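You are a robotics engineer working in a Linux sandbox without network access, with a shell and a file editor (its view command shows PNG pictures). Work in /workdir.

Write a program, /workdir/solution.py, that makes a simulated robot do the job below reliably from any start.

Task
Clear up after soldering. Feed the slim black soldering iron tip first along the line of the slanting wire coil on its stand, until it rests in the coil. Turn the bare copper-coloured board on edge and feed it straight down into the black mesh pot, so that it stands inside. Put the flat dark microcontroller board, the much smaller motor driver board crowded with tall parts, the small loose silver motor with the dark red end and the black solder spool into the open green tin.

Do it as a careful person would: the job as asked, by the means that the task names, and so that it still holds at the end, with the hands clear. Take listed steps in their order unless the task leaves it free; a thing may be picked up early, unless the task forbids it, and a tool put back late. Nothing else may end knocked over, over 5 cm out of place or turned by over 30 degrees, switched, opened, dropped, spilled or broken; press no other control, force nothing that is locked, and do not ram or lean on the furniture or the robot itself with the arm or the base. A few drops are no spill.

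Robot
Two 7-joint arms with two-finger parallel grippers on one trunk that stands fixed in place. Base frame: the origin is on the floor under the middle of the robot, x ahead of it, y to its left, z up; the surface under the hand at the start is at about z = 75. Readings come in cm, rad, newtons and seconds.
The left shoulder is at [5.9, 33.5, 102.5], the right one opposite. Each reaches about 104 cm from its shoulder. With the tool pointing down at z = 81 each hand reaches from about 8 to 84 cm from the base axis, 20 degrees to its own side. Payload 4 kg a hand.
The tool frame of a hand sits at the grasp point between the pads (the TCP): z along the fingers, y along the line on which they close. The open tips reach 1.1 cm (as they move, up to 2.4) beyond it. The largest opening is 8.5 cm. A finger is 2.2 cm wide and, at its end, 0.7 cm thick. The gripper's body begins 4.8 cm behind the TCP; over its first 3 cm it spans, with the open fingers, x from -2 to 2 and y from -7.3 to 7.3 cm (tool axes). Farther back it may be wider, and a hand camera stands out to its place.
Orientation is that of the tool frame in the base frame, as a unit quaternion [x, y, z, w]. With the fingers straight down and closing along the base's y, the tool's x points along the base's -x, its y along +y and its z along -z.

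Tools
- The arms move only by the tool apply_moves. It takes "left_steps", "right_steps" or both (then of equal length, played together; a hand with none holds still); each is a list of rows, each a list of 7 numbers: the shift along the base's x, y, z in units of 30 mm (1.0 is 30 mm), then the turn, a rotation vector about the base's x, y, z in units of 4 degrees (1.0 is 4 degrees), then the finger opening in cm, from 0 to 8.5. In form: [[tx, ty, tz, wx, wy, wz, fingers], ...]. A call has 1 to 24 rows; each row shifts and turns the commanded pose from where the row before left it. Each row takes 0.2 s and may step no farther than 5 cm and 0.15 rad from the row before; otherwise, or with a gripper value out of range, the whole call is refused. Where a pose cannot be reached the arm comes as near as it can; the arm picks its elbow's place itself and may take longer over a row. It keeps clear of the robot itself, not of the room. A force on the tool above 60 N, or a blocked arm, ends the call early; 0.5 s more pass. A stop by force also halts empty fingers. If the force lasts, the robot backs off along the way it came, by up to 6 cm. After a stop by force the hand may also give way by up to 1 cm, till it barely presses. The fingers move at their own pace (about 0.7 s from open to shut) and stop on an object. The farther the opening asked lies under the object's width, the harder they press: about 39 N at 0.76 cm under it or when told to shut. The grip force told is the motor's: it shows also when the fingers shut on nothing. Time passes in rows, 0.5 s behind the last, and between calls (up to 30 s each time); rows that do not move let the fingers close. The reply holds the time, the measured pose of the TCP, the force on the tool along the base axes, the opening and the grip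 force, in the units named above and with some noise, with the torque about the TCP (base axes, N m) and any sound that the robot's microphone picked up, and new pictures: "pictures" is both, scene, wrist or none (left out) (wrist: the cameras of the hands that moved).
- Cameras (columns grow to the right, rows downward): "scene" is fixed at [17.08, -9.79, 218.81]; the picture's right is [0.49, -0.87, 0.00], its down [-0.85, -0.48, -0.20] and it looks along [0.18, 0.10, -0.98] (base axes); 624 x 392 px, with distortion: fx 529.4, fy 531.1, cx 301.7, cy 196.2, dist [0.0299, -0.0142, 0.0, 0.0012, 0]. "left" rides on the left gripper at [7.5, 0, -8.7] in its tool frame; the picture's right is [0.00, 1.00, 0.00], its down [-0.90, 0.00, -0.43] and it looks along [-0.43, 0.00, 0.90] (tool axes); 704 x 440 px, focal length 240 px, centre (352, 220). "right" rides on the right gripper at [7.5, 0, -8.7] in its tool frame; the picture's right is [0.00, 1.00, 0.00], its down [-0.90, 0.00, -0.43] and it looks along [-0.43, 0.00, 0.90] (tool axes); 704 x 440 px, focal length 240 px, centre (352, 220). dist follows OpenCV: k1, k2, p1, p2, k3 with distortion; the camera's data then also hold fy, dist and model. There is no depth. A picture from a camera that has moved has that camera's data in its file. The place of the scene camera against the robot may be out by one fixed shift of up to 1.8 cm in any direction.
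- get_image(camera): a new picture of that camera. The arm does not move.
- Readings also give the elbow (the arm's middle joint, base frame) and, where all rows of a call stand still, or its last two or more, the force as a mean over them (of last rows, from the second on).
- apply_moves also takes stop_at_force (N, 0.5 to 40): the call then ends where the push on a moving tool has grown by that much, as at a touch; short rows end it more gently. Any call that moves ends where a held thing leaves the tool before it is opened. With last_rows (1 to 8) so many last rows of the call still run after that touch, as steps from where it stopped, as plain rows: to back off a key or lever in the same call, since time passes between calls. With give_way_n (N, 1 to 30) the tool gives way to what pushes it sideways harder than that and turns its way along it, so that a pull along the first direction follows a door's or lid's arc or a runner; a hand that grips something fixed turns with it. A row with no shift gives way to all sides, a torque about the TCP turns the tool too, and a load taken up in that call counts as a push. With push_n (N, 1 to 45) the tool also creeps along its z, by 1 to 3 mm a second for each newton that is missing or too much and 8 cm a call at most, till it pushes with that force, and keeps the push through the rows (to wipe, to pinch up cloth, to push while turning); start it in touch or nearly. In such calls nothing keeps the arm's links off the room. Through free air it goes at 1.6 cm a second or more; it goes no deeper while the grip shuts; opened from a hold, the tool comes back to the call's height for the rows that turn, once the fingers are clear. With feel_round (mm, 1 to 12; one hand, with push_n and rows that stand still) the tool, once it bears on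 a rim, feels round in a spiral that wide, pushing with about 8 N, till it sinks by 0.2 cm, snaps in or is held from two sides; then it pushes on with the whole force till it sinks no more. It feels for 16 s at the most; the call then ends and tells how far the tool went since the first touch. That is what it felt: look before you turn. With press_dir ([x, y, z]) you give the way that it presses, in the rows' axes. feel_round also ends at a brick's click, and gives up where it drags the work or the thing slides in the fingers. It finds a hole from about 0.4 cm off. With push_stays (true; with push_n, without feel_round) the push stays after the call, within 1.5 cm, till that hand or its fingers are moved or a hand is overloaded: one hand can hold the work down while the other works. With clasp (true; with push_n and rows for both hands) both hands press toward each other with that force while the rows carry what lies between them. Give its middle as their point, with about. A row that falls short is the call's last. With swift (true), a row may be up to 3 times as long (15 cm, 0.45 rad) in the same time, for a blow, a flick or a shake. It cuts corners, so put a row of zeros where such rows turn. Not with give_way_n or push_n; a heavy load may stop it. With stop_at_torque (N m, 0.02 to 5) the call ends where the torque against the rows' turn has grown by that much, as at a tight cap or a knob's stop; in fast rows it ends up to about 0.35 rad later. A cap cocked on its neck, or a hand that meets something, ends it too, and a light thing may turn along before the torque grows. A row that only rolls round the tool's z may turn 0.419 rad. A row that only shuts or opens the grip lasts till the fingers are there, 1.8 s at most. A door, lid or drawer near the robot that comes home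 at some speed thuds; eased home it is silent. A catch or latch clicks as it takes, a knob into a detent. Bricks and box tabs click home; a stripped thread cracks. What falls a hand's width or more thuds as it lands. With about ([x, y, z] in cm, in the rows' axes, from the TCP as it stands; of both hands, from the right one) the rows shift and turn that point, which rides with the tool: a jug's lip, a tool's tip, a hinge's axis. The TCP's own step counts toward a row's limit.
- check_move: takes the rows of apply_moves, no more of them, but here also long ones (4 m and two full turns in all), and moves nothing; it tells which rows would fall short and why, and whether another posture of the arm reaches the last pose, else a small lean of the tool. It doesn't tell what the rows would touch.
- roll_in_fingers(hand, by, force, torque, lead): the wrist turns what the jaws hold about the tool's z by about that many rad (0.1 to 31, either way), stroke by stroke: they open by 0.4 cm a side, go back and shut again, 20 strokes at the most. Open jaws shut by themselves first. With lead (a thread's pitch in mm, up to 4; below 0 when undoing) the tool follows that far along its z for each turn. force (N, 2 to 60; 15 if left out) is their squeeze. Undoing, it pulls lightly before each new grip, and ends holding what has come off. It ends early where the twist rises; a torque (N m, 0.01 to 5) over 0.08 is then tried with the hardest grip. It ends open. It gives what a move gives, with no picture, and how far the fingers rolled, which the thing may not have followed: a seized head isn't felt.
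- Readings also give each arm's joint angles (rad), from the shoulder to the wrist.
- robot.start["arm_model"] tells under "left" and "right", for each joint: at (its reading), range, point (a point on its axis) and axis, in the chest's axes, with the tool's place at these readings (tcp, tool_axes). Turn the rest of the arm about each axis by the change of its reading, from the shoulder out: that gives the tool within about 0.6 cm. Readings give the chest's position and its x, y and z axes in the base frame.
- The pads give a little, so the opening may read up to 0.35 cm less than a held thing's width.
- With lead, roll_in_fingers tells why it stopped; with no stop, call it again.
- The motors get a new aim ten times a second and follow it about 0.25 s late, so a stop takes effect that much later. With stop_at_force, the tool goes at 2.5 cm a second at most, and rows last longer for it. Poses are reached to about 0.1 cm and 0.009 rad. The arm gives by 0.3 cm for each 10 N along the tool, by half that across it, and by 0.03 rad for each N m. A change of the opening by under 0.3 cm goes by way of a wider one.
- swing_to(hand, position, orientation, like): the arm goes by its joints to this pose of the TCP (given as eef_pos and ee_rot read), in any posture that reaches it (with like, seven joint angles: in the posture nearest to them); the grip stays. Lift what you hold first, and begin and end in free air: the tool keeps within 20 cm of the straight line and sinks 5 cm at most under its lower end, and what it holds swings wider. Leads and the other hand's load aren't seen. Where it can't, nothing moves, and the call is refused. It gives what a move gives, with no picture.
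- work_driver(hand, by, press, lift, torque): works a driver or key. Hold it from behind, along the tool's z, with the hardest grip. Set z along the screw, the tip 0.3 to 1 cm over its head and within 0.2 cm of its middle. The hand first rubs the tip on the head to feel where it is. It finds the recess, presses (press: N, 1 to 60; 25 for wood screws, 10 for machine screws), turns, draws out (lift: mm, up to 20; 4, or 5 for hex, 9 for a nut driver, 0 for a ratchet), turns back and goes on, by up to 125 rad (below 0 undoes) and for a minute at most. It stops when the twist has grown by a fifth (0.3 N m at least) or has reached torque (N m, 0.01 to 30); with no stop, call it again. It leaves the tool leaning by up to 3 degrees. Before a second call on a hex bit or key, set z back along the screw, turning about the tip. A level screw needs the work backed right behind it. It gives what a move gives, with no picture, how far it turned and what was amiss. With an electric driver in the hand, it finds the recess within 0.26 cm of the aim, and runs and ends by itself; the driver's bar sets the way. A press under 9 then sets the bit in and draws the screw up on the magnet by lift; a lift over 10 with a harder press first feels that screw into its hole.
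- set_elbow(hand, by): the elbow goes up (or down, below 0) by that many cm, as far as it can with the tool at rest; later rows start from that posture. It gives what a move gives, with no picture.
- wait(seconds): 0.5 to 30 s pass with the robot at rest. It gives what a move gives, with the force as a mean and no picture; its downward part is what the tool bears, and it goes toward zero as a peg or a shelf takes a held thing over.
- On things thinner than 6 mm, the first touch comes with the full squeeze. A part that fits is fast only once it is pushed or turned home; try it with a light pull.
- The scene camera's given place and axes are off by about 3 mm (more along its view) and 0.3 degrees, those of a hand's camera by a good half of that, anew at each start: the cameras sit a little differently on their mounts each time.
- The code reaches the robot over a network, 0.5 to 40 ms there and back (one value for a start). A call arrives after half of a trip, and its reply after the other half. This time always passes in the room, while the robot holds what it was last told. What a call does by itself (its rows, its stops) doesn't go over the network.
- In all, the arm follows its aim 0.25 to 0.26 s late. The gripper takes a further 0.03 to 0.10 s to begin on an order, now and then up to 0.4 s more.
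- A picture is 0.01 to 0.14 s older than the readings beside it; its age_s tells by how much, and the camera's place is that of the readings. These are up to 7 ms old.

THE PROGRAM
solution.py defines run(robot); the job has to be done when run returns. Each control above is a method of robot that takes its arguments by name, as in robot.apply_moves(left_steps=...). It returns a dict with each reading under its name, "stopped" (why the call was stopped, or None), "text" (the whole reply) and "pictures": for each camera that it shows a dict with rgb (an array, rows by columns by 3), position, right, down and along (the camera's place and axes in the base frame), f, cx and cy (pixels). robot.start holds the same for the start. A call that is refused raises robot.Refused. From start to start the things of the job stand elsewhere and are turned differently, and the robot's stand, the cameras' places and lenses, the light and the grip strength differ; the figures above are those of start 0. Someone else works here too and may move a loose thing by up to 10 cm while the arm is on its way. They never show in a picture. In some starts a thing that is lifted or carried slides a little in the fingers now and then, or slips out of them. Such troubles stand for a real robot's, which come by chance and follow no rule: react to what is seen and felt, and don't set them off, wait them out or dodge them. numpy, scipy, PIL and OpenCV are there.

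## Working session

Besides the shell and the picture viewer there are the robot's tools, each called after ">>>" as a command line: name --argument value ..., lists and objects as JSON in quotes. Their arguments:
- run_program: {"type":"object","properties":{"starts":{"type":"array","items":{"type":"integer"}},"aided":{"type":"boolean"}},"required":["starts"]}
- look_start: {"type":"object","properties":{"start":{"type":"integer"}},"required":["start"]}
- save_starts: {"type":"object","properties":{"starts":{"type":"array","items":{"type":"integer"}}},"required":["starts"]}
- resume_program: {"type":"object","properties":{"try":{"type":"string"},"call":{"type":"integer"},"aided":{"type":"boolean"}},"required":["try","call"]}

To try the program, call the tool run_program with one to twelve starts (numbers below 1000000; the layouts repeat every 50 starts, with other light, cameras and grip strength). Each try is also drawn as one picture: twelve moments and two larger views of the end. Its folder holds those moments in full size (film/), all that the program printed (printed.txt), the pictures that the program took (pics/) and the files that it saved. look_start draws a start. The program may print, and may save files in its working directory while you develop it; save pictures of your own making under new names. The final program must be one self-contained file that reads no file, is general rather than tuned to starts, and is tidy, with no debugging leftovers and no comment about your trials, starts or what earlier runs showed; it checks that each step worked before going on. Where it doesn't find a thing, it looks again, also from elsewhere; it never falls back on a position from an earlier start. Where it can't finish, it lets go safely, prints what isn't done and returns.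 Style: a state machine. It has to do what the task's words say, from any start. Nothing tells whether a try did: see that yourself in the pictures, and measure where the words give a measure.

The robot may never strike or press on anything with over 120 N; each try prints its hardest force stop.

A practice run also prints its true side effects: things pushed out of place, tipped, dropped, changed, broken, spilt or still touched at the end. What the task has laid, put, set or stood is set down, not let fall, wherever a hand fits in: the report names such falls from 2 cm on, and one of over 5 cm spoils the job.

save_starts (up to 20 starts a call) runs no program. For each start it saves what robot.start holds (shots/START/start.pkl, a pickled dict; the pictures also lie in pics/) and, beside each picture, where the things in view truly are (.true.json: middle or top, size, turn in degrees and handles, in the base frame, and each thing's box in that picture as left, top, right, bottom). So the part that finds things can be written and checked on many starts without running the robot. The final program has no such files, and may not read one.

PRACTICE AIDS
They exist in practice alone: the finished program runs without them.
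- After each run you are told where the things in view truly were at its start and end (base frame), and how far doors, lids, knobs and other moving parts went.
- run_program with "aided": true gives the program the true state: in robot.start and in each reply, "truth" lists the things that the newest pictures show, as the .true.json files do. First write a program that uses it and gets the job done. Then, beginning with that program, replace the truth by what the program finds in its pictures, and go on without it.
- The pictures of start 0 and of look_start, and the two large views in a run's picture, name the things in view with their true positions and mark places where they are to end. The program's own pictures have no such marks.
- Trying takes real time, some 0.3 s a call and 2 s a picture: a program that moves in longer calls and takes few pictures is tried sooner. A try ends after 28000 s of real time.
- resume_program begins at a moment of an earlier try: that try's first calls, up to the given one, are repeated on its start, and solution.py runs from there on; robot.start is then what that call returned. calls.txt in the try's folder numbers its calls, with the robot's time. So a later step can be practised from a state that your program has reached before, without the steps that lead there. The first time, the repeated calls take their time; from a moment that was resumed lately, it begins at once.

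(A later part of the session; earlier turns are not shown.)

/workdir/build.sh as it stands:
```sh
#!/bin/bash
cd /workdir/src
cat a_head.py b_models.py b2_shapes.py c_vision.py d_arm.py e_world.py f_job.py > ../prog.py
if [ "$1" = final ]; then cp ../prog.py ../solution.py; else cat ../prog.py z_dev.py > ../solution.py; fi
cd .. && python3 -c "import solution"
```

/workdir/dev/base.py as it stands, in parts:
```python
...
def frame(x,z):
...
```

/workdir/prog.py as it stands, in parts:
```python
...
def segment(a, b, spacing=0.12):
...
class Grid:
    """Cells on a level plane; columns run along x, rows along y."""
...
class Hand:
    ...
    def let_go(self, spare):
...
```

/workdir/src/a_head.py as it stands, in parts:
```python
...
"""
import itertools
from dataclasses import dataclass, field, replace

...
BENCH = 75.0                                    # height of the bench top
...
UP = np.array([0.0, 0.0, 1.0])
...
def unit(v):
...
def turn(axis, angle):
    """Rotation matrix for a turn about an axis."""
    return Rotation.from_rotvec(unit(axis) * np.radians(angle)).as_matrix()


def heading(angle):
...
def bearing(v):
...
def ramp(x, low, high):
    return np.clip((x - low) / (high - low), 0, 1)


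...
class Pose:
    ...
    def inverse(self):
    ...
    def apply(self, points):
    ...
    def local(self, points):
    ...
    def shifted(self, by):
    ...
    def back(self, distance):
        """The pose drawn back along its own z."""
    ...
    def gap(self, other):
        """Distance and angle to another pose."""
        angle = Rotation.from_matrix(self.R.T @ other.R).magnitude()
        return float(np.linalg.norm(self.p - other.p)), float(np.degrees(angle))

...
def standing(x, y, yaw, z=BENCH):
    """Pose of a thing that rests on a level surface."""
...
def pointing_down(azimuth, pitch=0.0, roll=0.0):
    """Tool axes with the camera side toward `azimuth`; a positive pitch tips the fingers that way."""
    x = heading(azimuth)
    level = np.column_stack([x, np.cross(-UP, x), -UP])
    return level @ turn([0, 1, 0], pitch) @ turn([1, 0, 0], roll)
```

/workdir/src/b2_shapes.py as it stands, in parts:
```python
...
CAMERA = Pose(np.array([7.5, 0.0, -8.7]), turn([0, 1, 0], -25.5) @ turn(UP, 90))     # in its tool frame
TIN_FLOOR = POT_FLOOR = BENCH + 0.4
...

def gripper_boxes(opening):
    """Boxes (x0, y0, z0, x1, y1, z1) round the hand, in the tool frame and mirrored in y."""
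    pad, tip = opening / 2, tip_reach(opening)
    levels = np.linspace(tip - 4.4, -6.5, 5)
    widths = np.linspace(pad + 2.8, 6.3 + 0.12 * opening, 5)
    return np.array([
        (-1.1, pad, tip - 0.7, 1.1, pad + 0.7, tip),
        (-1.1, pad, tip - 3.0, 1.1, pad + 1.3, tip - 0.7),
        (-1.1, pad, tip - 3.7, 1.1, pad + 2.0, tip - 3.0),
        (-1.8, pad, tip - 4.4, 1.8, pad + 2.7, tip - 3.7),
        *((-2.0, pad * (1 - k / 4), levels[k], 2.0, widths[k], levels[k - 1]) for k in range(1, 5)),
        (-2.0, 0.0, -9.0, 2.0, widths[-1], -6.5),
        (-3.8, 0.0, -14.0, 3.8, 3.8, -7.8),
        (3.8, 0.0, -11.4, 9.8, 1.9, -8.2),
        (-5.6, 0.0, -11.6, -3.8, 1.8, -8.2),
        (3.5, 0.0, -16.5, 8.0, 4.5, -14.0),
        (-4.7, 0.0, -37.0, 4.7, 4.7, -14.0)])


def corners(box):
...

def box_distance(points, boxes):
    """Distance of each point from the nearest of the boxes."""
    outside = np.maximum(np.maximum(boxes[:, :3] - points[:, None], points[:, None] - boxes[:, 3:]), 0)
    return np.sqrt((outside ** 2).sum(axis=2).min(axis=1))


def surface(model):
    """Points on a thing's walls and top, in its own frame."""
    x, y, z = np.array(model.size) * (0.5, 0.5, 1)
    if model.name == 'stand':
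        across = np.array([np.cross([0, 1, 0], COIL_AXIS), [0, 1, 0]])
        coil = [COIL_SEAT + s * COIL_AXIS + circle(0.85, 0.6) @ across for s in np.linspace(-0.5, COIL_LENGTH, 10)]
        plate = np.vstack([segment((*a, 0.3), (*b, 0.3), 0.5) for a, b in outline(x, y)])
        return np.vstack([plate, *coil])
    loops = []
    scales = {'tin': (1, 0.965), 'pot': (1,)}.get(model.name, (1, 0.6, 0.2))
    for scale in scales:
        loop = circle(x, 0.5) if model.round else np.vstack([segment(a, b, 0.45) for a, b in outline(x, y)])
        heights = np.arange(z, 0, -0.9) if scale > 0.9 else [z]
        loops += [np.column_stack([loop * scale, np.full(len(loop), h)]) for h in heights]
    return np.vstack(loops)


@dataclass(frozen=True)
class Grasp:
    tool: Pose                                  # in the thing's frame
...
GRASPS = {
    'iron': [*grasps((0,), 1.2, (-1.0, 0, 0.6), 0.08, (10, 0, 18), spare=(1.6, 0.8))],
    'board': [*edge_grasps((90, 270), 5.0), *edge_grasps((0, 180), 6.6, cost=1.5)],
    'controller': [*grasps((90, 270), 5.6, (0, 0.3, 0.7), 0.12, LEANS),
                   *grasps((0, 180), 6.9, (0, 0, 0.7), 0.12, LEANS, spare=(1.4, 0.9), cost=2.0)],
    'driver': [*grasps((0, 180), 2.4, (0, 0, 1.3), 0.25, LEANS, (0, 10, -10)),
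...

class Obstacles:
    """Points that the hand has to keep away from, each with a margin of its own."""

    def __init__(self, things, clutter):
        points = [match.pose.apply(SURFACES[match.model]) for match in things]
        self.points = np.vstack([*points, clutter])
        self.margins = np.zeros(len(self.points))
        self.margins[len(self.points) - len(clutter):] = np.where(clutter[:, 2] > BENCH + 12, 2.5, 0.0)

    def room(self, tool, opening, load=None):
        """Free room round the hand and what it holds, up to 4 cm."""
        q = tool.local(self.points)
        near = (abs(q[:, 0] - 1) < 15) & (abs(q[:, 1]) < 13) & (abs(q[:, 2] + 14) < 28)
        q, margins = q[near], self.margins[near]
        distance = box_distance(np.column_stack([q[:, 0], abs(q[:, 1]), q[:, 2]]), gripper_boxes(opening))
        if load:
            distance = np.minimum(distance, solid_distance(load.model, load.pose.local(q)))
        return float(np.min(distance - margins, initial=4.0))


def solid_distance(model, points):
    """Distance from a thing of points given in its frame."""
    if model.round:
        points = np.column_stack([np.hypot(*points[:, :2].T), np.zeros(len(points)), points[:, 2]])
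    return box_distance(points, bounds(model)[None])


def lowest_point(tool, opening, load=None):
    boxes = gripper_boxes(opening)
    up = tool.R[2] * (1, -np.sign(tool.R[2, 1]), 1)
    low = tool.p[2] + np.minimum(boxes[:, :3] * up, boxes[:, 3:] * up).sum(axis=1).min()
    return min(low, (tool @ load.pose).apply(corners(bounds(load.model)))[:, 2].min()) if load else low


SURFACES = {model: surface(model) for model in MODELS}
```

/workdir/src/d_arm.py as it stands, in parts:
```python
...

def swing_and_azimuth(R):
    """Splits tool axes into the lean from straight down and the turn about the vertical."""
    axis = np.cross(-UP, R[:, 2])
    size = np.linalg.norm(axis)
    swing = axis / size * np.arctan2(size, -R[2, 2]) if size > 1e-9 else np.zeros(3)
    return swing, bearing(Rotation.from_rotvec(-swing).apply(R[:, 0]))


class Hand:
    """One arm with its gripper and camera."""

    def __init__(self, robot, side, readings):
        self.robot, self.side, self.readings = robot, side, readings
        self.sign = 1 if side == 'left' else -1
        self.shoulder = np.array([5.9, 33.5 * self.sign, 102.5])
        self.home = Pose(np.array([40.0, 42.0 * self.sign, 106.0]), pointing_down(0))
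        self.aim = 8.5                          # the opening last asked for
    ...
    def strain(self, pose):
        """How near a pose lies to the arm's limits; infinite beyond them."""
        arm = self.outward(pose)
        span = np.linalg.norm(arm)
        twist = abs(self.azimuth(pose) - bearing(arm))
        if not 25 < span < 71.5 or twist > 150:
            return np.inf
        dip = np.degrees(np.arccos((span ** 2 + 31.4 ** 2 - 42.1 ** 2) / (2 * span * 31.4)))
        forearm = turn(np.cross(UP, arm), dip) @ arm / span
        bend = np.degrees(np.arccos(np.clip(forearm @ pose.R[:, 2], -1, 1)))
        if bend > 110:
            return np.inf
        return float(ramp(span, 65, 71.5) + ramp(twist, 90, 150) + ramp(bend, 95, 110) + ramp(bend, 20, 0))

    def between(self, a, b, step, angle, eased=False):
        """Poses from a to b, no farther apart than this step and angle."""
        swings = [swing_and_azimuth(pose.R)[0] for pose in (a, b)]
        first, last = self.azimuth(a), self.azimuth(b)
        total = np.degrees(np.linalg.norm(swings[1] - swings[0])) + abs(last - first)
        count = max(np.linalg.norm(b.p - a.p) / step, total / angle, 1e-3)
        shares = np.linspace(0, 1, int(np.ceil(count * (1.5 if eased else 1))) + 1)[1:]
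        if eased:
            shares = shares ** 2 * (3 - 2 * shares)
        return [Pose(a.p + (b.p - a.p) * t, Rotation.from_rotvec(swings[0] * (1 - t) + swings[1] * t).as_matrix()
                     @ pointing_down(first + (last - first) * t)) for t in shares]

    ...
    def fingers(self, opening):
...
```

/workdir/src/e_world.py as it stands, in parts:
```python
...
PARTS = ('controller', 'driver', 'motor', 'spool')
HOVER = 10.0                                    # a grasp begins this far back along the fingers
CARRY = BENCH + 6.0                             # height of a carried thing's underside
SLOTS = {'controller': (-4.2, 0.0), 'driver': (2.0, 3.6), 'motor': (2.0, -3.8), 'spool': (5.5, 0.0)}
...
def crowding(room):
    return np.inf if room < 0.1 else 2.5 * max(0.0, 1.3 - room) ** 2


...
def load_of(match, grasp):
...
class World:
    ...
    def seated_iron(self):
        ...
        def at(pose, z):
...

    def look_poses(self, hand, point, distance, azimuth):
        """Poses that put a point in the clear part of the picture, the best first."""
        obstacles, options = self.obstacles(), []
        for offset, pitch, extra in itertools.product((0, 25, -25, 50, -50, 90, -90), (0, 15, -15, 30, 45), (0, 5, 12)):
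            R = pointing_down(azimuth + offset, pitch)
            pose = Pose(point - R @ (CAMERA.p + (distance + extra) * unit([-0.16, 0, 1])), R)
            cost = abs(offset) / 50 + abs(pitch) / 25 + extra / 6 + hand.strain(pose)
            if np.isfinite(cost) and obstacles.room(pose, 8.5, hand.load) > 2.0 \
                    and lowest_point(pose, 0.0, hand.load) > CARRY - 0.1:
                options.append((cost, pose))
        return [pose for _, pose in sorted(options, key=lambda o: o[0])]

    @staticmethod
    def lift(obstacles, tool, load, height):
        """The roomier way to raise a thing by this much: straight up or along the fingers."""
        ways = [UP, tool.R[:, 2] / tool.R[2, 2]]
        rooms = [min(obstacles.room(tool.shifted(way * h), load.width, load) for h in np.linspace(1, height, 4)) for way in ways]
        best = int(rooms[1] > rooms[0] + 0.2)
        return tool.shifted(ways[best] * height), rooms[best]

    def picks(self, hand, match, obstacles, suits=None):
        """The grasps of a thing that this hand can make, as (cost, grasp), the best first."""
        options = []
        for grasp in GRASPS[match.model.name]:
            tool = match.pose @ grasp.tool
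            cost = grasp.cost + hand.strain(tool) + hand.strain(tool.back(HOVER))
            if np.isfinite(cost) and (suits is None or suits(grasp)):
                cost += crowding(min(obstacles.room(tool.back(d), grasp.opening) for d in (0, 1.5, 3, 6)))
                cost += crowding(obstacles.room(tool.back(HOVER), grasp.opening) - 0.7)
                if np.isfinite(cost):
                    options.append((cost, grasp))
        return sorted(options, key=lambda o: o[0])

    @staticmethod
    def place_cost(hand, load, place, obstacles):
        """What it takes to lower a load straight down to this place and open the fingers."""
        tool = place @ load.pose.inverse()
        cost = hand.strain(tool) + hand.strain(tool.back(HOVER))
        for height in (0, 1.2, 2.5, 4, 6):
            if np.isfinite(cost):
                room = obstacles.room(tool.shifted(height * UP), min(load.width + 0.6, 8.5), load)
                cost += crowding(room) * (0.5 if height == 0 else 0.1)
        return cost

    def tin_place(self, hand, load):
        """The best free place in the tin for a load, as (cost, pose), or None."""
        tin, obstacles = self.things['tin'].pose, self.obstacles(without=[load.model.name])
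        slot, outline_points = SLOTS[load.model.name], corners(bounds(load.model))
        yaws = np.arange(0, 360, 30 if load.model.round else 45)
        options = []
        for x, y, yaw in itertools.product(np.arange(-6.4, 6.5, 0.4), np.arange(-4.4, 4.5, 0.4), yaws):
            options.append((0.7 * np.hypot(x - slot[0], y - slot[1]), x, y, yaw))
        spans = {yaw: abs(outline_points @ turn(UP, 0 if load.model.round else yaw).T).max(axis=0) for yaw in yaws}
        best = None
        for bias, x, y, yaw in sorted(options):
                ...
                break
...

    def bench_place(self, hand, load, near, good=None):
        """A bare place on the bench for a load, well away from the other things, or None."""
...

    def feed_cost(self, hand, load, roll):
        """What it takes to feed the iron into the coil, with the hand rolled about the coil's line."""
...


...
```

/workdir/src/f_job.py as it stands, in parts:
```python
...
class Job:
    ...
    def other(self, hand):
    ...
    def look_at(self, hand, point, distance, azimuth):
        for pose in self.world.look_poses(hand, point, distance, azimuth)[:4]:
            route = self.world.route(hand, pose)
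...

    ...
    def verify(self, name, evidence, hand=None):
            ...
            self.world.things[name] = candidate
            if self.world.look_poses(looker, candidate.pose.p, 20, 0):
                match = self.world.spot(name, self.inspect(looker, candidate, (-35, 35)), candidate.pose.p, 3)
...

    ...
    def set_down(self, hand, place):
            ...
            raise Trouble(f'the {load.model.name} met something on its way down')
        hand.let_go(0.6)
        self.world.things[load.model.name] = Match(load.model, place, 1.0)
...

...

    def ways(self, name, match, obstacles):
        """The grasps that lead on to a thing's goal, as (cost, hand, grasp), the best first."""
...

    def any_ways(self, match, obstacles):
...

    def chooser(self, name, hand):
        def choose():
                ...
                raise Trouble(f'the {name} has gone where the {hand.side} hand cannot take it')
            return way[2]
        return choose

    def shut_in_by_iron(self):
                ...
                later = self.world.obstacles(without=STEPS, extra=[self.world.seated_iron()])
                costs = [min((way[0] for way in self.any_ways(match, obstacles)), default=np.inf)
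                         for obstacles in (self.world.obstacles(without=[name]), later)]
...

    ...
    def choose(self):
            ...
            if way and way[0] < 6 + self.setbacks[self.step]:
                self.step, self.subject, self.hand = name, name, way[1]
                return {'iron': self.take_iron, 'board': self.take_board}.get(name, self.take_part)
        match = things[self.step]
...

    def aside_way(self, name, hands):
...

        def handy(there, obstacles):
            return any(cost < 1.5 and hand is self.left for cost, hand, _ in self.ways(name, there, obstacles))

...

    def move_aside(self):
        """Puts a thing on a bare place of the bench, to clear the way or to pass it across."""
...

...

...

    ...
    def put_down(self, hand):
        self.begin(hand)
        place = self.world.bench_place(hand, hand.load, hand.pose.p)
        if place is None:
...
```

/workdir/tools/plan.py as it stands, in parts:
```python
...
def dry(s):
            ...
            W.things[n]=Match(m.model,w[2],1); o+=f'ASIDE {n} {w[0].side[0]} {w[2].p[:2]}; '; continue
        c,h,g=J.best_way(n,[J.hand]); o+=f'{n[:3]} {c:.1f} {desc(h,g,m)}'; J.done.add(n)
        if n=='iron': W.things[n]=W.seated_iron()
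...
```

```bash
cd /workdir && cp -r src dev/src_v1 && python3 - <<'E'
import re
def sub(path, old, new):
    s=open(path).read(); assert s.count(old)==1, (path, old[:60], s.count(old)); open(path,'w').write(s.replace(old,new))
def between(path, a, b, new):
    s=open(path).read(); i=s.index(a); j=s.index(b,i) if b else len(s); open(path,'w').write(s[:i]+new+s[j:])
open('tools/ed.py','w').write('''
def sub(path, old, new):
    path='/workdir/src/'+path
    s=open(path).read(); assert s.count(old)==1, (path, old[:60], s.count(old)); open(path,'w').write(s.replace(old,new))
def between(path, a, b, new):
    path='/workdir/src/'+path
    s=open(path).read(); assert s.count(a)==1,(path,a,s.count(a)); i=s.index(a); j=s.index(b,i+1) if b else len(s); open(path,'w').write(s[:i]+new+s[j:])
''')
E
python3 - <<'E'
from tools.ed import *
sub('a_head.py','import itertools\n','import functools\nimport heapq\nimport itertools\n')
sub('a_head.py','''    return Rotation.from_rotvec(unit(axis) * np.radians(angle)).as_matrix()''','''    return cv2.Rodrigues(unit(axis) * np.radians(angle))[0]''')
sub('a_head.py','''        angle = Rotation.from_matrix(self.R.T @ other.R).magnitude()
''','''        angle = np.arccos(min(1.0, max(-1.0, (np.sum(self.R * other.R) - 1) / 2)))
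''')
sub('a_head.py','''    x = heading(azimuth)
    level = np.column_stack([x, np.cross(-UP, x), -UP])
''','''    level = np.column_stack([heading(azimuth), heading(azimuth - 90), -UP])
''')
sub('a_head.py','''@dataclass(frozen=True)
class Pose:''','''def cheapest_first(options, surcharge):
    """Yields (cost, option) by rising cost, and works out the dear part of a cost only where it matters.

    The options come as (cost, option), by rising cost; those with no finite cost are left out.
    """
    judged = []
    for count, (cost, option) in enumerate(options):
        while judged and judged[0][0] <= cost:
            yield heapq.heappop(judged)[::2]
        if np.isfinite(cost):
            heapq.heappush(judged, (cost + surcharge(option), count, option))
    yield from (entry[::2] for entry in sorted(judged) if np.isfinite(entry[0]))


def by_cost(options):
    return sorted((option for option in options if np.isfinite(option[0])), key=lambda option: option[0])


@dataclass(frozen=True)
class Pose:''')
between('b2_shapes.py','def gripper_boxes(opening):','    pad, tip =','''@functools.lru_cache(maxsize=256)
def gripper_boxes(opening):
    """Boxes (x0, y0, z0, x1, y1, z1) round the hand, in the tool frame and mirrored in y."""
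''')
between('b2_shapes.py','def box_distance(','def surface(','''def box_distance(points, boxes):
    """Distance of each point from the nearest of the boxes."""
    squares = 0
    for axis, values in enumerate(np.ascontiguousarray(points.T)):
        squares = squares + np.maximum(np.maximum(boxes[:, [axis]] - values, values - boxes[:, [axis + 3]]), 0) ** 2
    return np.sqrt(squares.min(axis=0))


def finger_points(opening):
    """Points on the edges of the fingers and the front of the gripper, in the tool frame."""
    points = [segment(a, b, 0.4) for box in gripper_boxes(opening)[:9]
              for a, b in itertools.combinations(corners(box), 2) if np.sum(a != b) == 1]
    return np.vstack([np.vstack(points) * (1, side, 1) for side in (1, -1)])


''')
between('b2_shapes.py','class Obstacles:','def solid_distance','''class Obstacles:
    """Points that the hand has to keep away from, each with a margin of its own."""

    def __init__(self, things, clutter):
        points = [match.pose.apply(SURFACES[match.model]) for match in things]
        self.points = np.vstack([*points, clutter])
        self.margins = np.zeros(len(self.points))
        self.margins[len(self.points) - len(clutter):] = np.where(clutter[:, 2] > BENCH + 12, 2.5, 0.0)

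    def room(self, tool, opening, load=None):
        """Free room round the hand and what it holds, up to 3 cm."""
        q = tool.local(self.points)
        near = (abs(q[:, 0] - 1) < 14) & (abs(q[:, 1]) < 11) & (abs(q[:, 2] + 15) < 27)
        q, margins = q[near], self.margins[near]
        distance = box_distance(np.column_stack([q[:, 0], abs(q[:, 1]), q[:, 2]]), gripper_boxes(round(opening, 1)))
        if load:
            distance = np.minimum(distance, solid_distance(load.model, load.pose.local(q)))
        return float(np.min(distance - margins, initial=3.0))

    def gaps(self, frame, grid, levels):
        """For each level and each cell of a grid in this frame, the distance to all that comes up so far."""
        q = frame.local(self.points)
        cells = np.round((q[:, 1::-1] - grid.origin[::-1]) * grid.per_cm).astype(int)
        inside = np.all((cells >= 0) & (cells < grid.shape), axis=1) & (q[:, 2] < levels[-1] + 4)
        tops = np.full(grid.shape, -9.0, np.float32)
        np.maximum.at(tops, tuple(cells[inside].T), q[inside, 2])
        tops = cv2.morphologyEx(tops, cv2.MORPH_CLOSE, np.ones((int(1.5 * grid.per_cm) | 1,) * 2, np.uint8))
        return np.array([cv2.distanceTransform(np.uint8(tops < z), cv2.DIST_L2, 5) for z in levels]) / grid.per_cm


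''')
sub('b2_shapes.py','''    boxes = gripper_boxes(opening)
    up =''','''    boxes = gripper_boxes(round(opening, 1))
    up =''')
between('d_arm.py','def swing_and_azimuth','class Hand:','''def swing_and_azimuth(R):
    """Splits tool axes into the lean from straight down (a rotation vector) and the turn about the vertical."""
    size = np.hypot(R[0, 2], R[1, 2])
    swing = np.array([R[1, 2], -R[0, 2], 0.0]) * np.arctan2(size, -R[2, 2]) / max(size, 1e-9)
    return swing, bearing(cv2.Rodrigues(-swing)[0] @ R[:, 0])


''')
sub('d_arm.py','''        forearm = turn(np.cross(UP, arm), dip) @ arm / span''','''        forearm = turn([-arm[1], arm[0], 0], dip) @ arm / span''')
sub('d_arm.py','Rotation.from_rotvec(swings[0] * (1 - t) + swings[1] * t).as_matrix()','cv2.Rodrigues(swings[0] * (1 - t) + swings[1] * t)[0]')
sub('a_head.py','''    return np.clip((x - low) / (high - low), 0, 1)''','''    return np.minimum(np.maximum((x - low) / (high - low), 0), 1)''')
sub('e_world.py','''    return np.inf if room < 0.1 else 2.5 * max(0.0, 1.3 - room) ** 2''','''    """What it costs to pass something this closely."""
    return np.where(room < 0.1, np.inf, 2.5 * np.maximum(0.0, 1.3 - room) ** 2)''')
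between('e_world.py','    def look_poses(','    @staticmethod\n    def lift','''    def look_poses(self, hand, point, distance, azimuth):
        """Poses that put a point in the clear part of the picture, the best first."""
        obstacles, options = self.obstacles(), []
        for offset, pitch, extra in itertools.product((0, 25, -25, 50, -50, 90, -90), (0, 15, -15, 30, 45), (0, 5, 12)):
            R = pointing_down(azimuth + offset, pitch)
            pose = Pose(point - R @ (CAMERA.p + (distance + extra) * unit([-0.16, 0, 1])), R)
            options.append((abs(offset) / 50 + abs(pitch) / 25 + extra / 6 + hand.strain(pose), pose))
        return (pose for _, pose in by_cost(options)
                if obstacles.room(pose, 8.5, hand.load) > 2.0 and lowest_point(pose, 0.0, hand.load) > CARRY - 0.1)

''')
between('e_world.py','    def picks(','    def feed_cost','''    @staticmethod
    def picks(hands, match, obstacles):
        """The ways in which these hands can take a thing, as (cost, (hand, grasp)), the best first."""
        def strain(way):
            hand, grasp = way
            tool = match.pose @ grasp.tool
            return hand.strain(tool) + hand.strain(tool.back(HOVER)) + (0.5 if hand.side == 'right' else 0)

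        def tightness(way):
            tool, opening = match.pose @ way[1].tool, way[1].opening
            cost = crowding(obstacles.room(tool.back(HOVER), opening) - 0.7)
            return cost + crowding(min(obstacles.room(tool.back(d), opening) for d in (0, 1.5, 3, 6)))

        ways = by_cost((grasp.cost, (hand, grasp)) for hand in hands for grasp in GRASPS[match.model.name])
        return cheapest_first(cheapest_first(ways, strain), tightness)

    @staticmethod
    def place_cost(hand, load, place, obstacles):
        """What it takes to lower a load straight down to this place and open the fingers."""
        tool = place @ load.pose.inverse()
        cost = hand.strain(tool) + hand.strain(tool.back(HOVER))
        if np.isinf(cost):
            return cost
        rooms = [obstacles.room(tool.shifted(h * UP), min(load.width + 0.6, 8.5), load) for h in (0, 2, 4, 6)]
        return cost + 0.1 * crowding(min(rooms))

    def tin_place(self, hand, load):
        """The best free place in the tin for a load, as (cost, pose), or None."""
        tin, obstacles = self.things['tin'].pose, self.obstacles(without=[load.model.name])
        grid, levels = Grid(-24, -22, 24, 22, 5), np.arange(-0.5, 9, 0.5)
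        gaps = obstacles.gaps(tin, grid, levels)
        spots = np.mgrid[-6.4:6.5:0.4, -4.4:4.5:0.4].reshape(2, -1).T
        strides = np.array([1, grid.shape[1], grid.shape[0] * grid.shape[1]])
        body = np.vstack([SURFACES[load.model], load.pose.local(finger_points(min(load.width + 0.6, 8.5)))])
        options = []
        for yaw in range(0, 360, 30 if load.model.round else 45):
            lying = standing(0, 0, yaw, TIN_FLOOR - BENCH)
            cells = np.round(lying.apply(body) * (grid.per_cm, grid.per_cm, 2)).astype(int)
            offsets = np.unique(cells[(cells[:, 2] >= 0) & (cells[:, 2] < len(levels))] @ strides)
            places = np.round((spots - grid.origin) * grid.per_cm).astype(int) @ strides[:2]
            rooms = gaps.ravel()[places[:, None] + offsets].min(axis=1)
            costs = 0.7 * np.linalg.norm(spots - SLOTS[load.model.name], axis=1) + 0.8 * crowding(rooms)
            options += [(costs[k], tin @ lying.shifted([*spots[k], 0])) for k in np.argsort(costs)[:3]]
        return next(cheapest_first(by_cost(options), lambda place: self.place_cost(hand, load, place, obstacles)), None)

    def bench_places(self, hand, load, near):
        """Bare places on the bench for a load, well away from the other things, the best first."""
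        name = load.model.name
        obstacles = self.obstacles(without=[name], extra=[self.seated_iron()] if name != 'iron' and 'stand' in self.things else [])
        gaps = cKDTree(obstacles.points[obstacles.points[:, 2] < BENCH + 14, :2]).query(self.free_spots)[0]
        gaps = gaps - np.hypot(*load.model.size[:2]) / 2
        ranks = np.linalg.norm(self.free_spots - near[:2], axis=1) / 10 + np.maximum(4 - gaps, 0)
        for k in np.argsort(ranks):
            if gaps[k] > -1.5:
                places = [standing(*self.free_spots[k], yaw) for yaw in range(0, 360, 30)]
                turns = by_cost((hand.pose.gap(place @ load.pose.inverse())[1] / 180, place) for place in places)
                options = cheapest_first(turns, lambda place: 3 * self.place_cost(hand, load, place, obstacles))
                yield from (place for cost, place in itertools.islice(options, 6) if cost < 3.5)

''')
between('f_job.py','    def ways(self','    def chooser','''    def ways(self, match, hands, obstacles):
        """The ways to take a thing on to its goal, as (cost, (hand, grasp)), the best first."""
        world, name, judged = self.world, match.model.name, {}

        def onward(way):
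            hand, grasp = way
            load = load_of(match, grasp)
            if name == 'iron':
                return min(world.feed_cost(hand, load, roll) for roll in (0, 15, -15))
            if name == 'board':
                return 0.0 if grasp.width < 6 else np.inf
            kind = hand.side, round(grasp.width, 1), *np.round(grasp.tool.R[2], 2)
            if kind not in judged:
                judged[kind] = world.tin_place(hand, load) if 'tin' in world.things else (0.0,)
            return max(judged[kind][0] - 1.0, 0.0) if judged[kind] else np.inf

        hands = [hand for hand in hands if name in PARTS or hand is self.left]
        return cheapest_first(itertools.islice(world.picks(hands, match, obstacles), 60), onward)

    def best_way(self, name, hands):
        """The best way to take a thing to its goal now, as (cost, (hand, grasp)), or None."""
        return next(self.ways(self.world.things[name], hands, self.world.obstacles(without=[name])), None)

''')
sub('f_job.py','            return way[2]\n','            return way[1][1]\n')
sub('f_job.py','''[min((way[0] for way in self.any_ways(match, obstacles)), default=np.inf)''','''[next(self.world.picks(self.hands, match, obstacles), (np.inf,))[0]''')
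sub('f_job.py','name, name, way[1]\n','name, name, way[1][0]\n')
between('f_job.py','        def handy(there','    def move_aside','''        obstacles = self.world.obstacles(without=[name])

        def handy(place):
            picks = self.world.picks([self.left], replace(match, pose=place), obstacles)
            return any(name != 'board' or grasp.width < 6 for _, (_, grasp) in itertools.takewhile(lambda way: way[0] < 1.5, picks))

        for _, (hand, grasp) in itertools.islice(self.world.picks(hands, match, obstacles), 4):
            places = itertools.islice(self.world.bench_places(hand, load_of(match, grasp), match.pose.p), 100)
            place = next(filter(handy, places), None)
            if place:
                return hand, grasp, place
        return None

''')
sub('f_job.py','''place = self.world.bench_place(hand, hand.load, hand.pose.p)''','''place = next(self.world.bench_places(hand, hand.load, hand.pose.p), None)''')
sub('f_job.py','''in self.world.look_poses(hand, point, distance, azimuth)[:4]:''','''in itertools.islice(self.world.look_poses(hand, point, distance, azimuth), 4):''')
sub('f_job.py','''if self.world.look_poses(looker, candidate.pose.p, 20, 0):''','''if any(self.world.look_poses(looker, candidate.pose.p, 20, 0)):''')
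E
sed -i 's/c,h,g=J.best_way/c,(h,g)=J.best_way/' tools/plan.py; ./build.sh; timeout 200 python3 -m cProfile -s cumtime -m tools.plan 0 11 2>&1 | head -40
```

```text
0: iro 0.8 l az0 lean10 w1.2 o2.8; boa 1.1 l az-81 lean20 w5.0 o5.7; con 1.4 l az18 lean0 w5.6 o7.4 @-0.8,0.0; dri 2.7 l az-4 lean0 w2.4 o4.2 @5.2,0.4; ASIDE motor l [40.  8.]; mot 5.5 l az-0 lean20 w2.4 o4.2 @5.6,-4.0; ASIDE spool l [40.  6.]; TROUBLE spool no grasp has room; ASIDE spool l [40.  6.]; TROUBLE spool no grasp has room; ASIDE spool l [40.  6.]; TROUBLE spool no grasp has room; ASIDE spool l [40.  6.]; TROUBLE spool no grasp has room; ASIDE spool l [40.  6.]; TROUBLE spool no grasp has room; ASIDE spool l [40.  6.]; TROUBLE spool no grasp has room; ASIDE spool l [40.  6.]; TROUBLE spool no grasp has room;  15s
11: iro 0.9 l az-0 lean10 w1.2 o2.8; ASIDE board r [ 52. -10.]; boa 0.0 l az-30 lean20 w5.0 o5.7; con 1.4 l az-28 lean0 w5.6 o7.4 @-0.8,-0.0; mot 2.6 l az65 lean12 w2.4 o4.2 @4.4,-0.4; ASIDE driver r [ 60. -16.]; TROUBLE driver no grasp has room; ASIDE driver r [ 60. -16.]; TROUBLE driver no grasp has room; ASIDE driver l [ 60. -16.]; TROUBLE driver no grasp has room; ASIDE driver l [ 60. -16.]; TROUBLE driver no grasp has room; ASIDE driver l [ 60. -16.]; TROUBLE driver no grasp has room; ASIDE driver l [ 60. -16.]; TROUBLE driver no grasp has room; ASIDE driver l [ 60. -16.]; TROUBLE driver no grasp has room; ASIDE spool l [66. 14.];  34s
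         8045064 function calls (8018155 primitive calls) in 49.072 seconds

   Ordered by: cumulative time

   ncalls  tottime  percall  cumtime  percall filename:lineno(function)
    538/1    0.014    0.000   49.334   49.334 {built-in method builtins.exec}
        1    0.000    0.000   49.334   49.334 <string>:1(<module>)
        1    0.000    0.000   49.334   49.334 <frozen runpy>:206(run_module)
        1    0.000    0.000   49.332   49.332 <frozen runpy>:65(_run_code)
        1    0.000    0.000   49.332   49.332 plan.py:1(<module>)
        2    0.004    0.002   48.579   24.290 plan.py:10(dry)
 8885/617    0.165    0.000   48.087    0.078 prog.py:53(cheapest_first)
  964/186    0.003    0.000   47.626    0.256 {built-in method builtins.next}
       65    0.001    0.000   46.614    0.717 prog.py:1425(best_way)
       40    0.001    0.000   43.770    1.094 prog.py:1492(choose)
     3025    0.320    0.000   35.563    0.012 prog.py:1410(onward)
      782   14.025    0.018   35.183    0.045 prog.py:1133(tin_place)
      782    1.319    0.002    9.997    0.013 prog.py:408(gaps)
    22450    1.292    0.000    7.227    0.000 prog.py:398(room)
    14858    6.800    0.000    6.800    0.000 {distanceTransform}
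    43734    0.607    0.000    6.005    0.000 prog.py:861(strain)
     3960    0.040    0.000    5.962    0.002 prog.py:1115(tightness)
    20550    0.069    0.000    5.919    0.000 prog.py:1110(strain)
20952/20898    0.024    0.000    4.811    0.000 {built-in method builtins.min}
      782    0.454    0.001    4.757    0.006 prog.py:319(finger_points)
    19800    0.038    0.000    4.588    0.000 prog.py:1118(<genexpr>)
    25100    3.886    0.000    4.153    0.000 prog.py:311(box_distance)
    43743    0.095    0.000    3.126    0.000 prog.py:856(azimuth)
    84614    0.312    0.000    2.923    0.000 prog.py:129(segment)
    69389    2.657    0.000    2.657    0.000 {Rodrigues}
    43743    0.703    0.000    2.593    0.000 prog.py:823(swing_and_azimuth)
   344469    2.440    0.000    2.440    0.000 {method 'reduce' of 'numpy.ufunc' objects}
    84710    1.225    0.000    2.061    0.000 function_base.py:26(linspace)
     1209    0.025    0.000    2.001    0.002 prog.py:1123(place_cost)
    31896    0.080    0.000    1.803    0.000 {method 'min' of 'numpy.ndarray' objects}
    31896    0.030    0.000    1.723    0.000 _methods.py:45(_amin)
    25646    0.144    0.000    1.631    0.000 prog.py:36(turn)
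       34    0.002    0.000    1.617    0.048 prog.py:1522(aside_way)
```

```bash
cd /workdir && python3 - <<'E'
from tools.ed import *
between('b2_shapes.py','    levels = np.linspace(tip - 4.4','        (-2.0, 0.0, -9.0','''    levels = np.linspace(tip - 4.8, -6.5, 4)
    widths = np.linspace(pad + 3.1, 6.3 + 0.12 * opening, 4)
    return np.array([
        (-1.1, pad, tip - 0.7, 1.1, pad + 0.7, tip),
        (-1.1, pad, tip - 3.0, 1.1, pad + 1.3, tip - 0.7),
        (-1.1, pad, tip - 3.7, 1.1, pad + 1.9, tip - 3.0),
        (-1.8, pad, tip - 4.2, 1.8, pad + 2.3, tip - 3.7),
        (-1.9, pad, tip - 4.8, 1.9, pad + 2.7, tip - 4.2),
        *((-2.0, pad * (1 - k / 3), levels[k], 2.0, widths[k], levels[k - 1]) for k in range(1, 4)),
''')
sub('b2_shapes.py','''def finger_points(opening):''','''@functools.lru_cache(maxsize=16)
def finger_points(opening):''')
between('e_world.py','        grid, levels = Grid(-24','        return next(cheapest_first(by_cost(options), lambda place','''        grid, levels = Grid(-24, -22, 24, 22, 5), np.arange(0, 9, 0.25)
        gaps = obstacles.gaps(tin, grid, levels)
        spots = np.mgrid[-6.4:6.5:0.2, -4.4:4.5:0.2].reshape(2, -1).T
        spots = spots[np.argsort(np.linalg.norm(spots - SLOTS[load.model.name], axis=1))]
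        strides = np.array([1, grid.shape[1], grid.shape[0] * grid.shape[1]])
        starts = np.round((spots - grid.origin) * grid.per_cm).astype(int) @ strides[:2]
        body = np.vstack([SURFACES[load.model], load.pose.local(finger_points(round(min(load.width + RELEASE, 8.5), 1)))])
        options = []
        for yaw in range(0, 360, 30 if load.model.round else 45):
            lying = standing(0, 0, yaw, TIN_FLOOR - BENCH)
            cells = np.floor(lying.apply(body) * (grid.per_cm, grid.per_cm, 4) + (0.5, 0.5, 0)).astype(int)
            offsets = np.unique(cells[(cells[:, 2] >= 0) & (cells[:, 2] < len(levels))] @ strides)
            open_spots = np.flatnonzero(gaps.ravel()[starts[:, None] + offsets[::12]].min(axis=1) > 0.1)[:600]
            rooms = gaps.ravel()[starts[open_spots, None] + offsets].min(axis=1)
            costs = np.linalg.norm(spots[open_spots] - SLOTS[load.model.name], axis=1) + 0.8 * crowding(rooms)
            options += [(costs[k], tin @ lying.shifted([*spots[open_spots[k]], 0])) for k in np.argsort(costs)[:3]]
''')
sub('e_world.py','min(load.width + 0.6, 8.5), load) for h','min(load.width + RELEASE, 8.5), load) for h')
sub('e_world.py',"SLOTS = ","RELEASE = 0.6                                   # how far the fingers open to let a thing go\nSLOTS = ")
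sub('f_job.py','hand.let_go(0.6)','hand.let_go(RELEASE)')
sub('f_job.py','return max(judged[kind][0] - 1.0, 0.0) if','return max(judged[kind][0] - 2.5, 0.0) if')
E
./build.sh; (timeout 400 python3 -m tools.plan 0 2 10 11 17 > /tmp/o1 & timeout 400 python3 -m tools.plan 9 21 25 27 34 > /tmp/o2; wait); cat /tmp/o1 /tmp/o2
```

```text
0: iro 0.8 l az0 lean10 w1.2 o2.8; boa 0.7 l az-81 lean20 w5.0 o5.7; con 0.0 l az18 lean0 w5.6 o7.4 @-4.2,0.0; dri 0.0 l az-4 lean0 w2.4 o4.2 @3.0,3.0; mot 1.7 l az-71 lean23 w2.4 o4.2 @2.0,-3.2; ASIDE spool l [40.  6.]; TROUBLE spool no grasp has room; ASIDE spool l [40.  6.]; TROUBLE spool no grasp has room; ASIDE spool l [40.  6.]; TROUBLE spool no grasp has room; ASIDE spool l [40.  6.]; TROUBLE spool no grasp has room; ASIDE spool l [40.  6.]; TROUBLE spool no grasp has room; ASIDE spool l [40.  6.]; TROUBLE spool no grasp has room; ASIDE spool l [40.  6.]; TROUBLE spool no grasp has room;  10s
2: iro 0.8 l az0 lean10 w1.2 o2.8; boa 0.1 l az-18 lean20 w5.0 o5.7; con 0.0 l az-33 lean0 w5.6 o7.4 @-4.2,-0.0; dri 0.0 l az-12 lean0 w2.4 o4.2 @3.0,3.0; mot 0.0 l az71 lean0 w2.4 o4.2 @3.0,-3.2; ASIDE spool l [52. 44.]; TROUBLE spool no grasp has room; ASIDE spool l [52. 44.]; TROUBLE spool no grasp has room; ASIDE spool l [52. 44.]; TROUBLE spool no grasp has room; ASIDE spool l [52. 44.]; TROUBLE spool no grasp has room; ASIDE spool l [52. 44.]; TROUBLE spool no grasp has room; ASIDE spool l [52. 44.]; TROUBLE spool no grasp has room; ASIDE spool l [52. 44.]; TROUBLE spool no grasp has room;  18s
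10: ASIDE controller l [54. -2.]; iro 0.7 l az0 lean10 w1.2 o2.8; boa 0.0 l az-100 lean20 w5.0 o5.7; con 0.8 l az30 lean12 w5.6 o7.4 @-2.8,-0.8; dri 1.3 l az-104 lean16 w2.4 o4.2 @3.2,3.2; mot 1.3 l az-32 lean20 w2.4 o4.2 @3.2,-3.6; ASIDE spool l [46. 44.]; TROUBLE spool no grasp has room; ASIDE spool l [46. 44.]; TROUBLE spool no grasp has room; ASIDE spool l [46. 44.]; TROUBLE spool no grasp has room; ASIDE spool l [46. 44.]; TROUBLE spool no grasp has room; ASIDE spool l [46. 44.]; TROUBLE spool no grasp has room; ASIDE spool l [46. 44.]; TROUBLE spool no grasp has room; ASIDE spool l [46. 44.]; TROUBLE spool no grasp has room;  11s
11: iro 0.9 l az-0 lean10 w1.2 o2.8; ASIDE board r [ 52. -10.]; boa 0.0 l az-30 lean20 w5.0 o5.7; con 0.0 l az-28 lean0 w5.6 o7.4 @-4.2,-0.0; dri 4.5 r az119 lean24 w2.4 o4.2 @2.4,2.2; mot 0.5 l az65 lean12 w2.4 o4.2 @2.4,-4.2; ASIDE spool l [66. 14.]; spo 2.3 l az-90 lean12 w4.4 o6.2 @5.8,-0.8;  6s
17: iro 0.6 l az0 lean10 w1.2 o2.8; ASIDE board r [ 52. -22.]; boa 0.0 l az-30 lean20 w5.0 o5.7; con 0.0 l az-73 lean0 w5.6 o7.4 @-4.2,-0.0; dri 0.0 l az-71 lean0 w2.4 o4.2 @3.0,3.0; mot 0.1 l az13 lean0 w2.4 o4.2 @3.0,-3.4; ASIDE spool l [48. 44.]; TROUBLE spool no grasp has room; ASIDE spool l [48. 44.]; TROUBLE spool no grasp has room; ASIDE spool l [48. 44.]; TROUBLE spool no grasp has room; ASIDE spool l [48. 44.]; TROUBLE spool no grasp has room; ASIDE spool l [48. 44.]; TROUBLE spool no grasp has room; ASIDE spool l [48. 44.]; TROUBLE spool no grasp has room; ASIDE spool l [48. 44.]; TROUBLE spool no grasp has room;  7s
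9: iro 0.9 l az-0 lean10 w1.2 o2.8; ASIDE board r [ 54. -30.]; boa 1.4 l az-30 lean20 w5.0 o5.7; con 0.0 l az12 lean0 w5.6 o7.4 @-4.2,0.0; dri 0.0 l az-93 lean0 w2.4 o4.2 @3.0,3.0; mot 0.0 l az100 lean0 w2.4 o4.2 @3.0,-3.2; ASIDE spool l [64. 34.]; TROUBLE spool no grasp has room; ASIDE spool l [64. 34.]; TROUBLE spool no grasp has room; ASIDE spool l [64. 34.]; TROUBLE spool no grasp has room; ASIDE spool l [64. 34.]; TROUBLE spool no grasp has room; ASIDE spool l [64. 34.]; TROUBLE spool no grasp has room; ASIDE spool l [64. 34.]; TROUBLE spool no grasp has room; ASIDE spool l [64. 34.]; TROUBLE spool no grasp has room;  11s
21: iro 0.9 l az-0 lean10 w1.2 o2.8; boa 0.4 l az-81 lean20 w5.0 o5.7; con 0.7 l az-54 lean12 w5.6 o7.4 @-3.2,-1.2; dri 0.0 l az-116 lean0 w2.4 o4.2 @2.2,3.2; mot 2.5 l az86 lean35 w2.4 o4.2 @2.8,-4.2; spo 0.8 l az-22 lean12 w4.4 o6.2 @5.6,0.0;  3s
25: iro 0.9 l az-0 lean10 w1.2 o2.8; ASIDE board r [ 42. -30.]; boa 1.1 l az-0 lean20 w5.0 o5.7; con 0.0 l az26 lean0 w5.6 o7.4 @-4.2,0.0; dri 1.1 l az-92 lean16 w2.4 o4.2 @2.6,2.6; mot 0.6 l az22 lean10 w2.4 o4.2 @3.0,-3.2; ASIDE spool l [44. 36.]; TROUBLE spool no grasp has room; ASIDE spool l [44. 36.]; TROUBLE spool no grasp has room; ASIDE spool l [44. 36.]; TROUBLE spool no grasp has room; ASIDE spool l [44. 36.]; TROUBLE spool no grasp has room; ASIDE spool l [44. 36.]; TROUBLE spool no grasp has room; ASIDE spool l [44. 36.]; TROUBLE spool no grasp has room; ASIDE spool l [44. 36.]; TROUBLE spool no grasp has room;  12s
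27: iro 0.7 l az0 lean10 w1.2 o2.8; boa 0.1 l az-16 lean20 w5.0 o5.7; con 0.0 l az-85 lean0 w5.6 o7.4 @-4.2,0.0; dri 1.1 l az-82 lean16 w2.4 o4.2 @2.6,2.6; mot 0.2 l az-3 lean0 w2.4 o4.2 @3.0,-3.2; ASIDE spool l [46. 34.]; TROUBLE spool no grasp has room; ASIDE spool l [46. 34.]; TROUBLE spool no grasp has room; ASIDE spool l [46. 34.]; TROUBLE spool no grasp has room; ASIDE spool l [46. 34.]; TROUBLE spool no grasp has room; ASIDE spool l [46. 34.]; TROUBLE spool no grasp has room; ASIDE spool l [46. 34.]; TROUBLE spool no grasp has room; ASIDE spool l [46. 34.]; TROUBLE spool no grasp has room;  10s
34: iro 0.9 l az0 lean10 w1.2 o2.8; ASIDE board r [ 48. -30.]; boa 0.4 l az-30 lean20 w5.0 o5.7; con 0.0 l az32 lean0 w5.6 o7.4 @-4.2,-0.0; dri 1.6 r az87 lean12 w2.4 o4.2 @2.4,3.0; mot 0.0 l az-39 lean0 w2.4 o4.2 @3.0,-3.4; ASIDE spool l [58. 38.]; spo 0.6 l az-60 lean0 w4.4 o6.2 @5.8,-0.0;  3s
```

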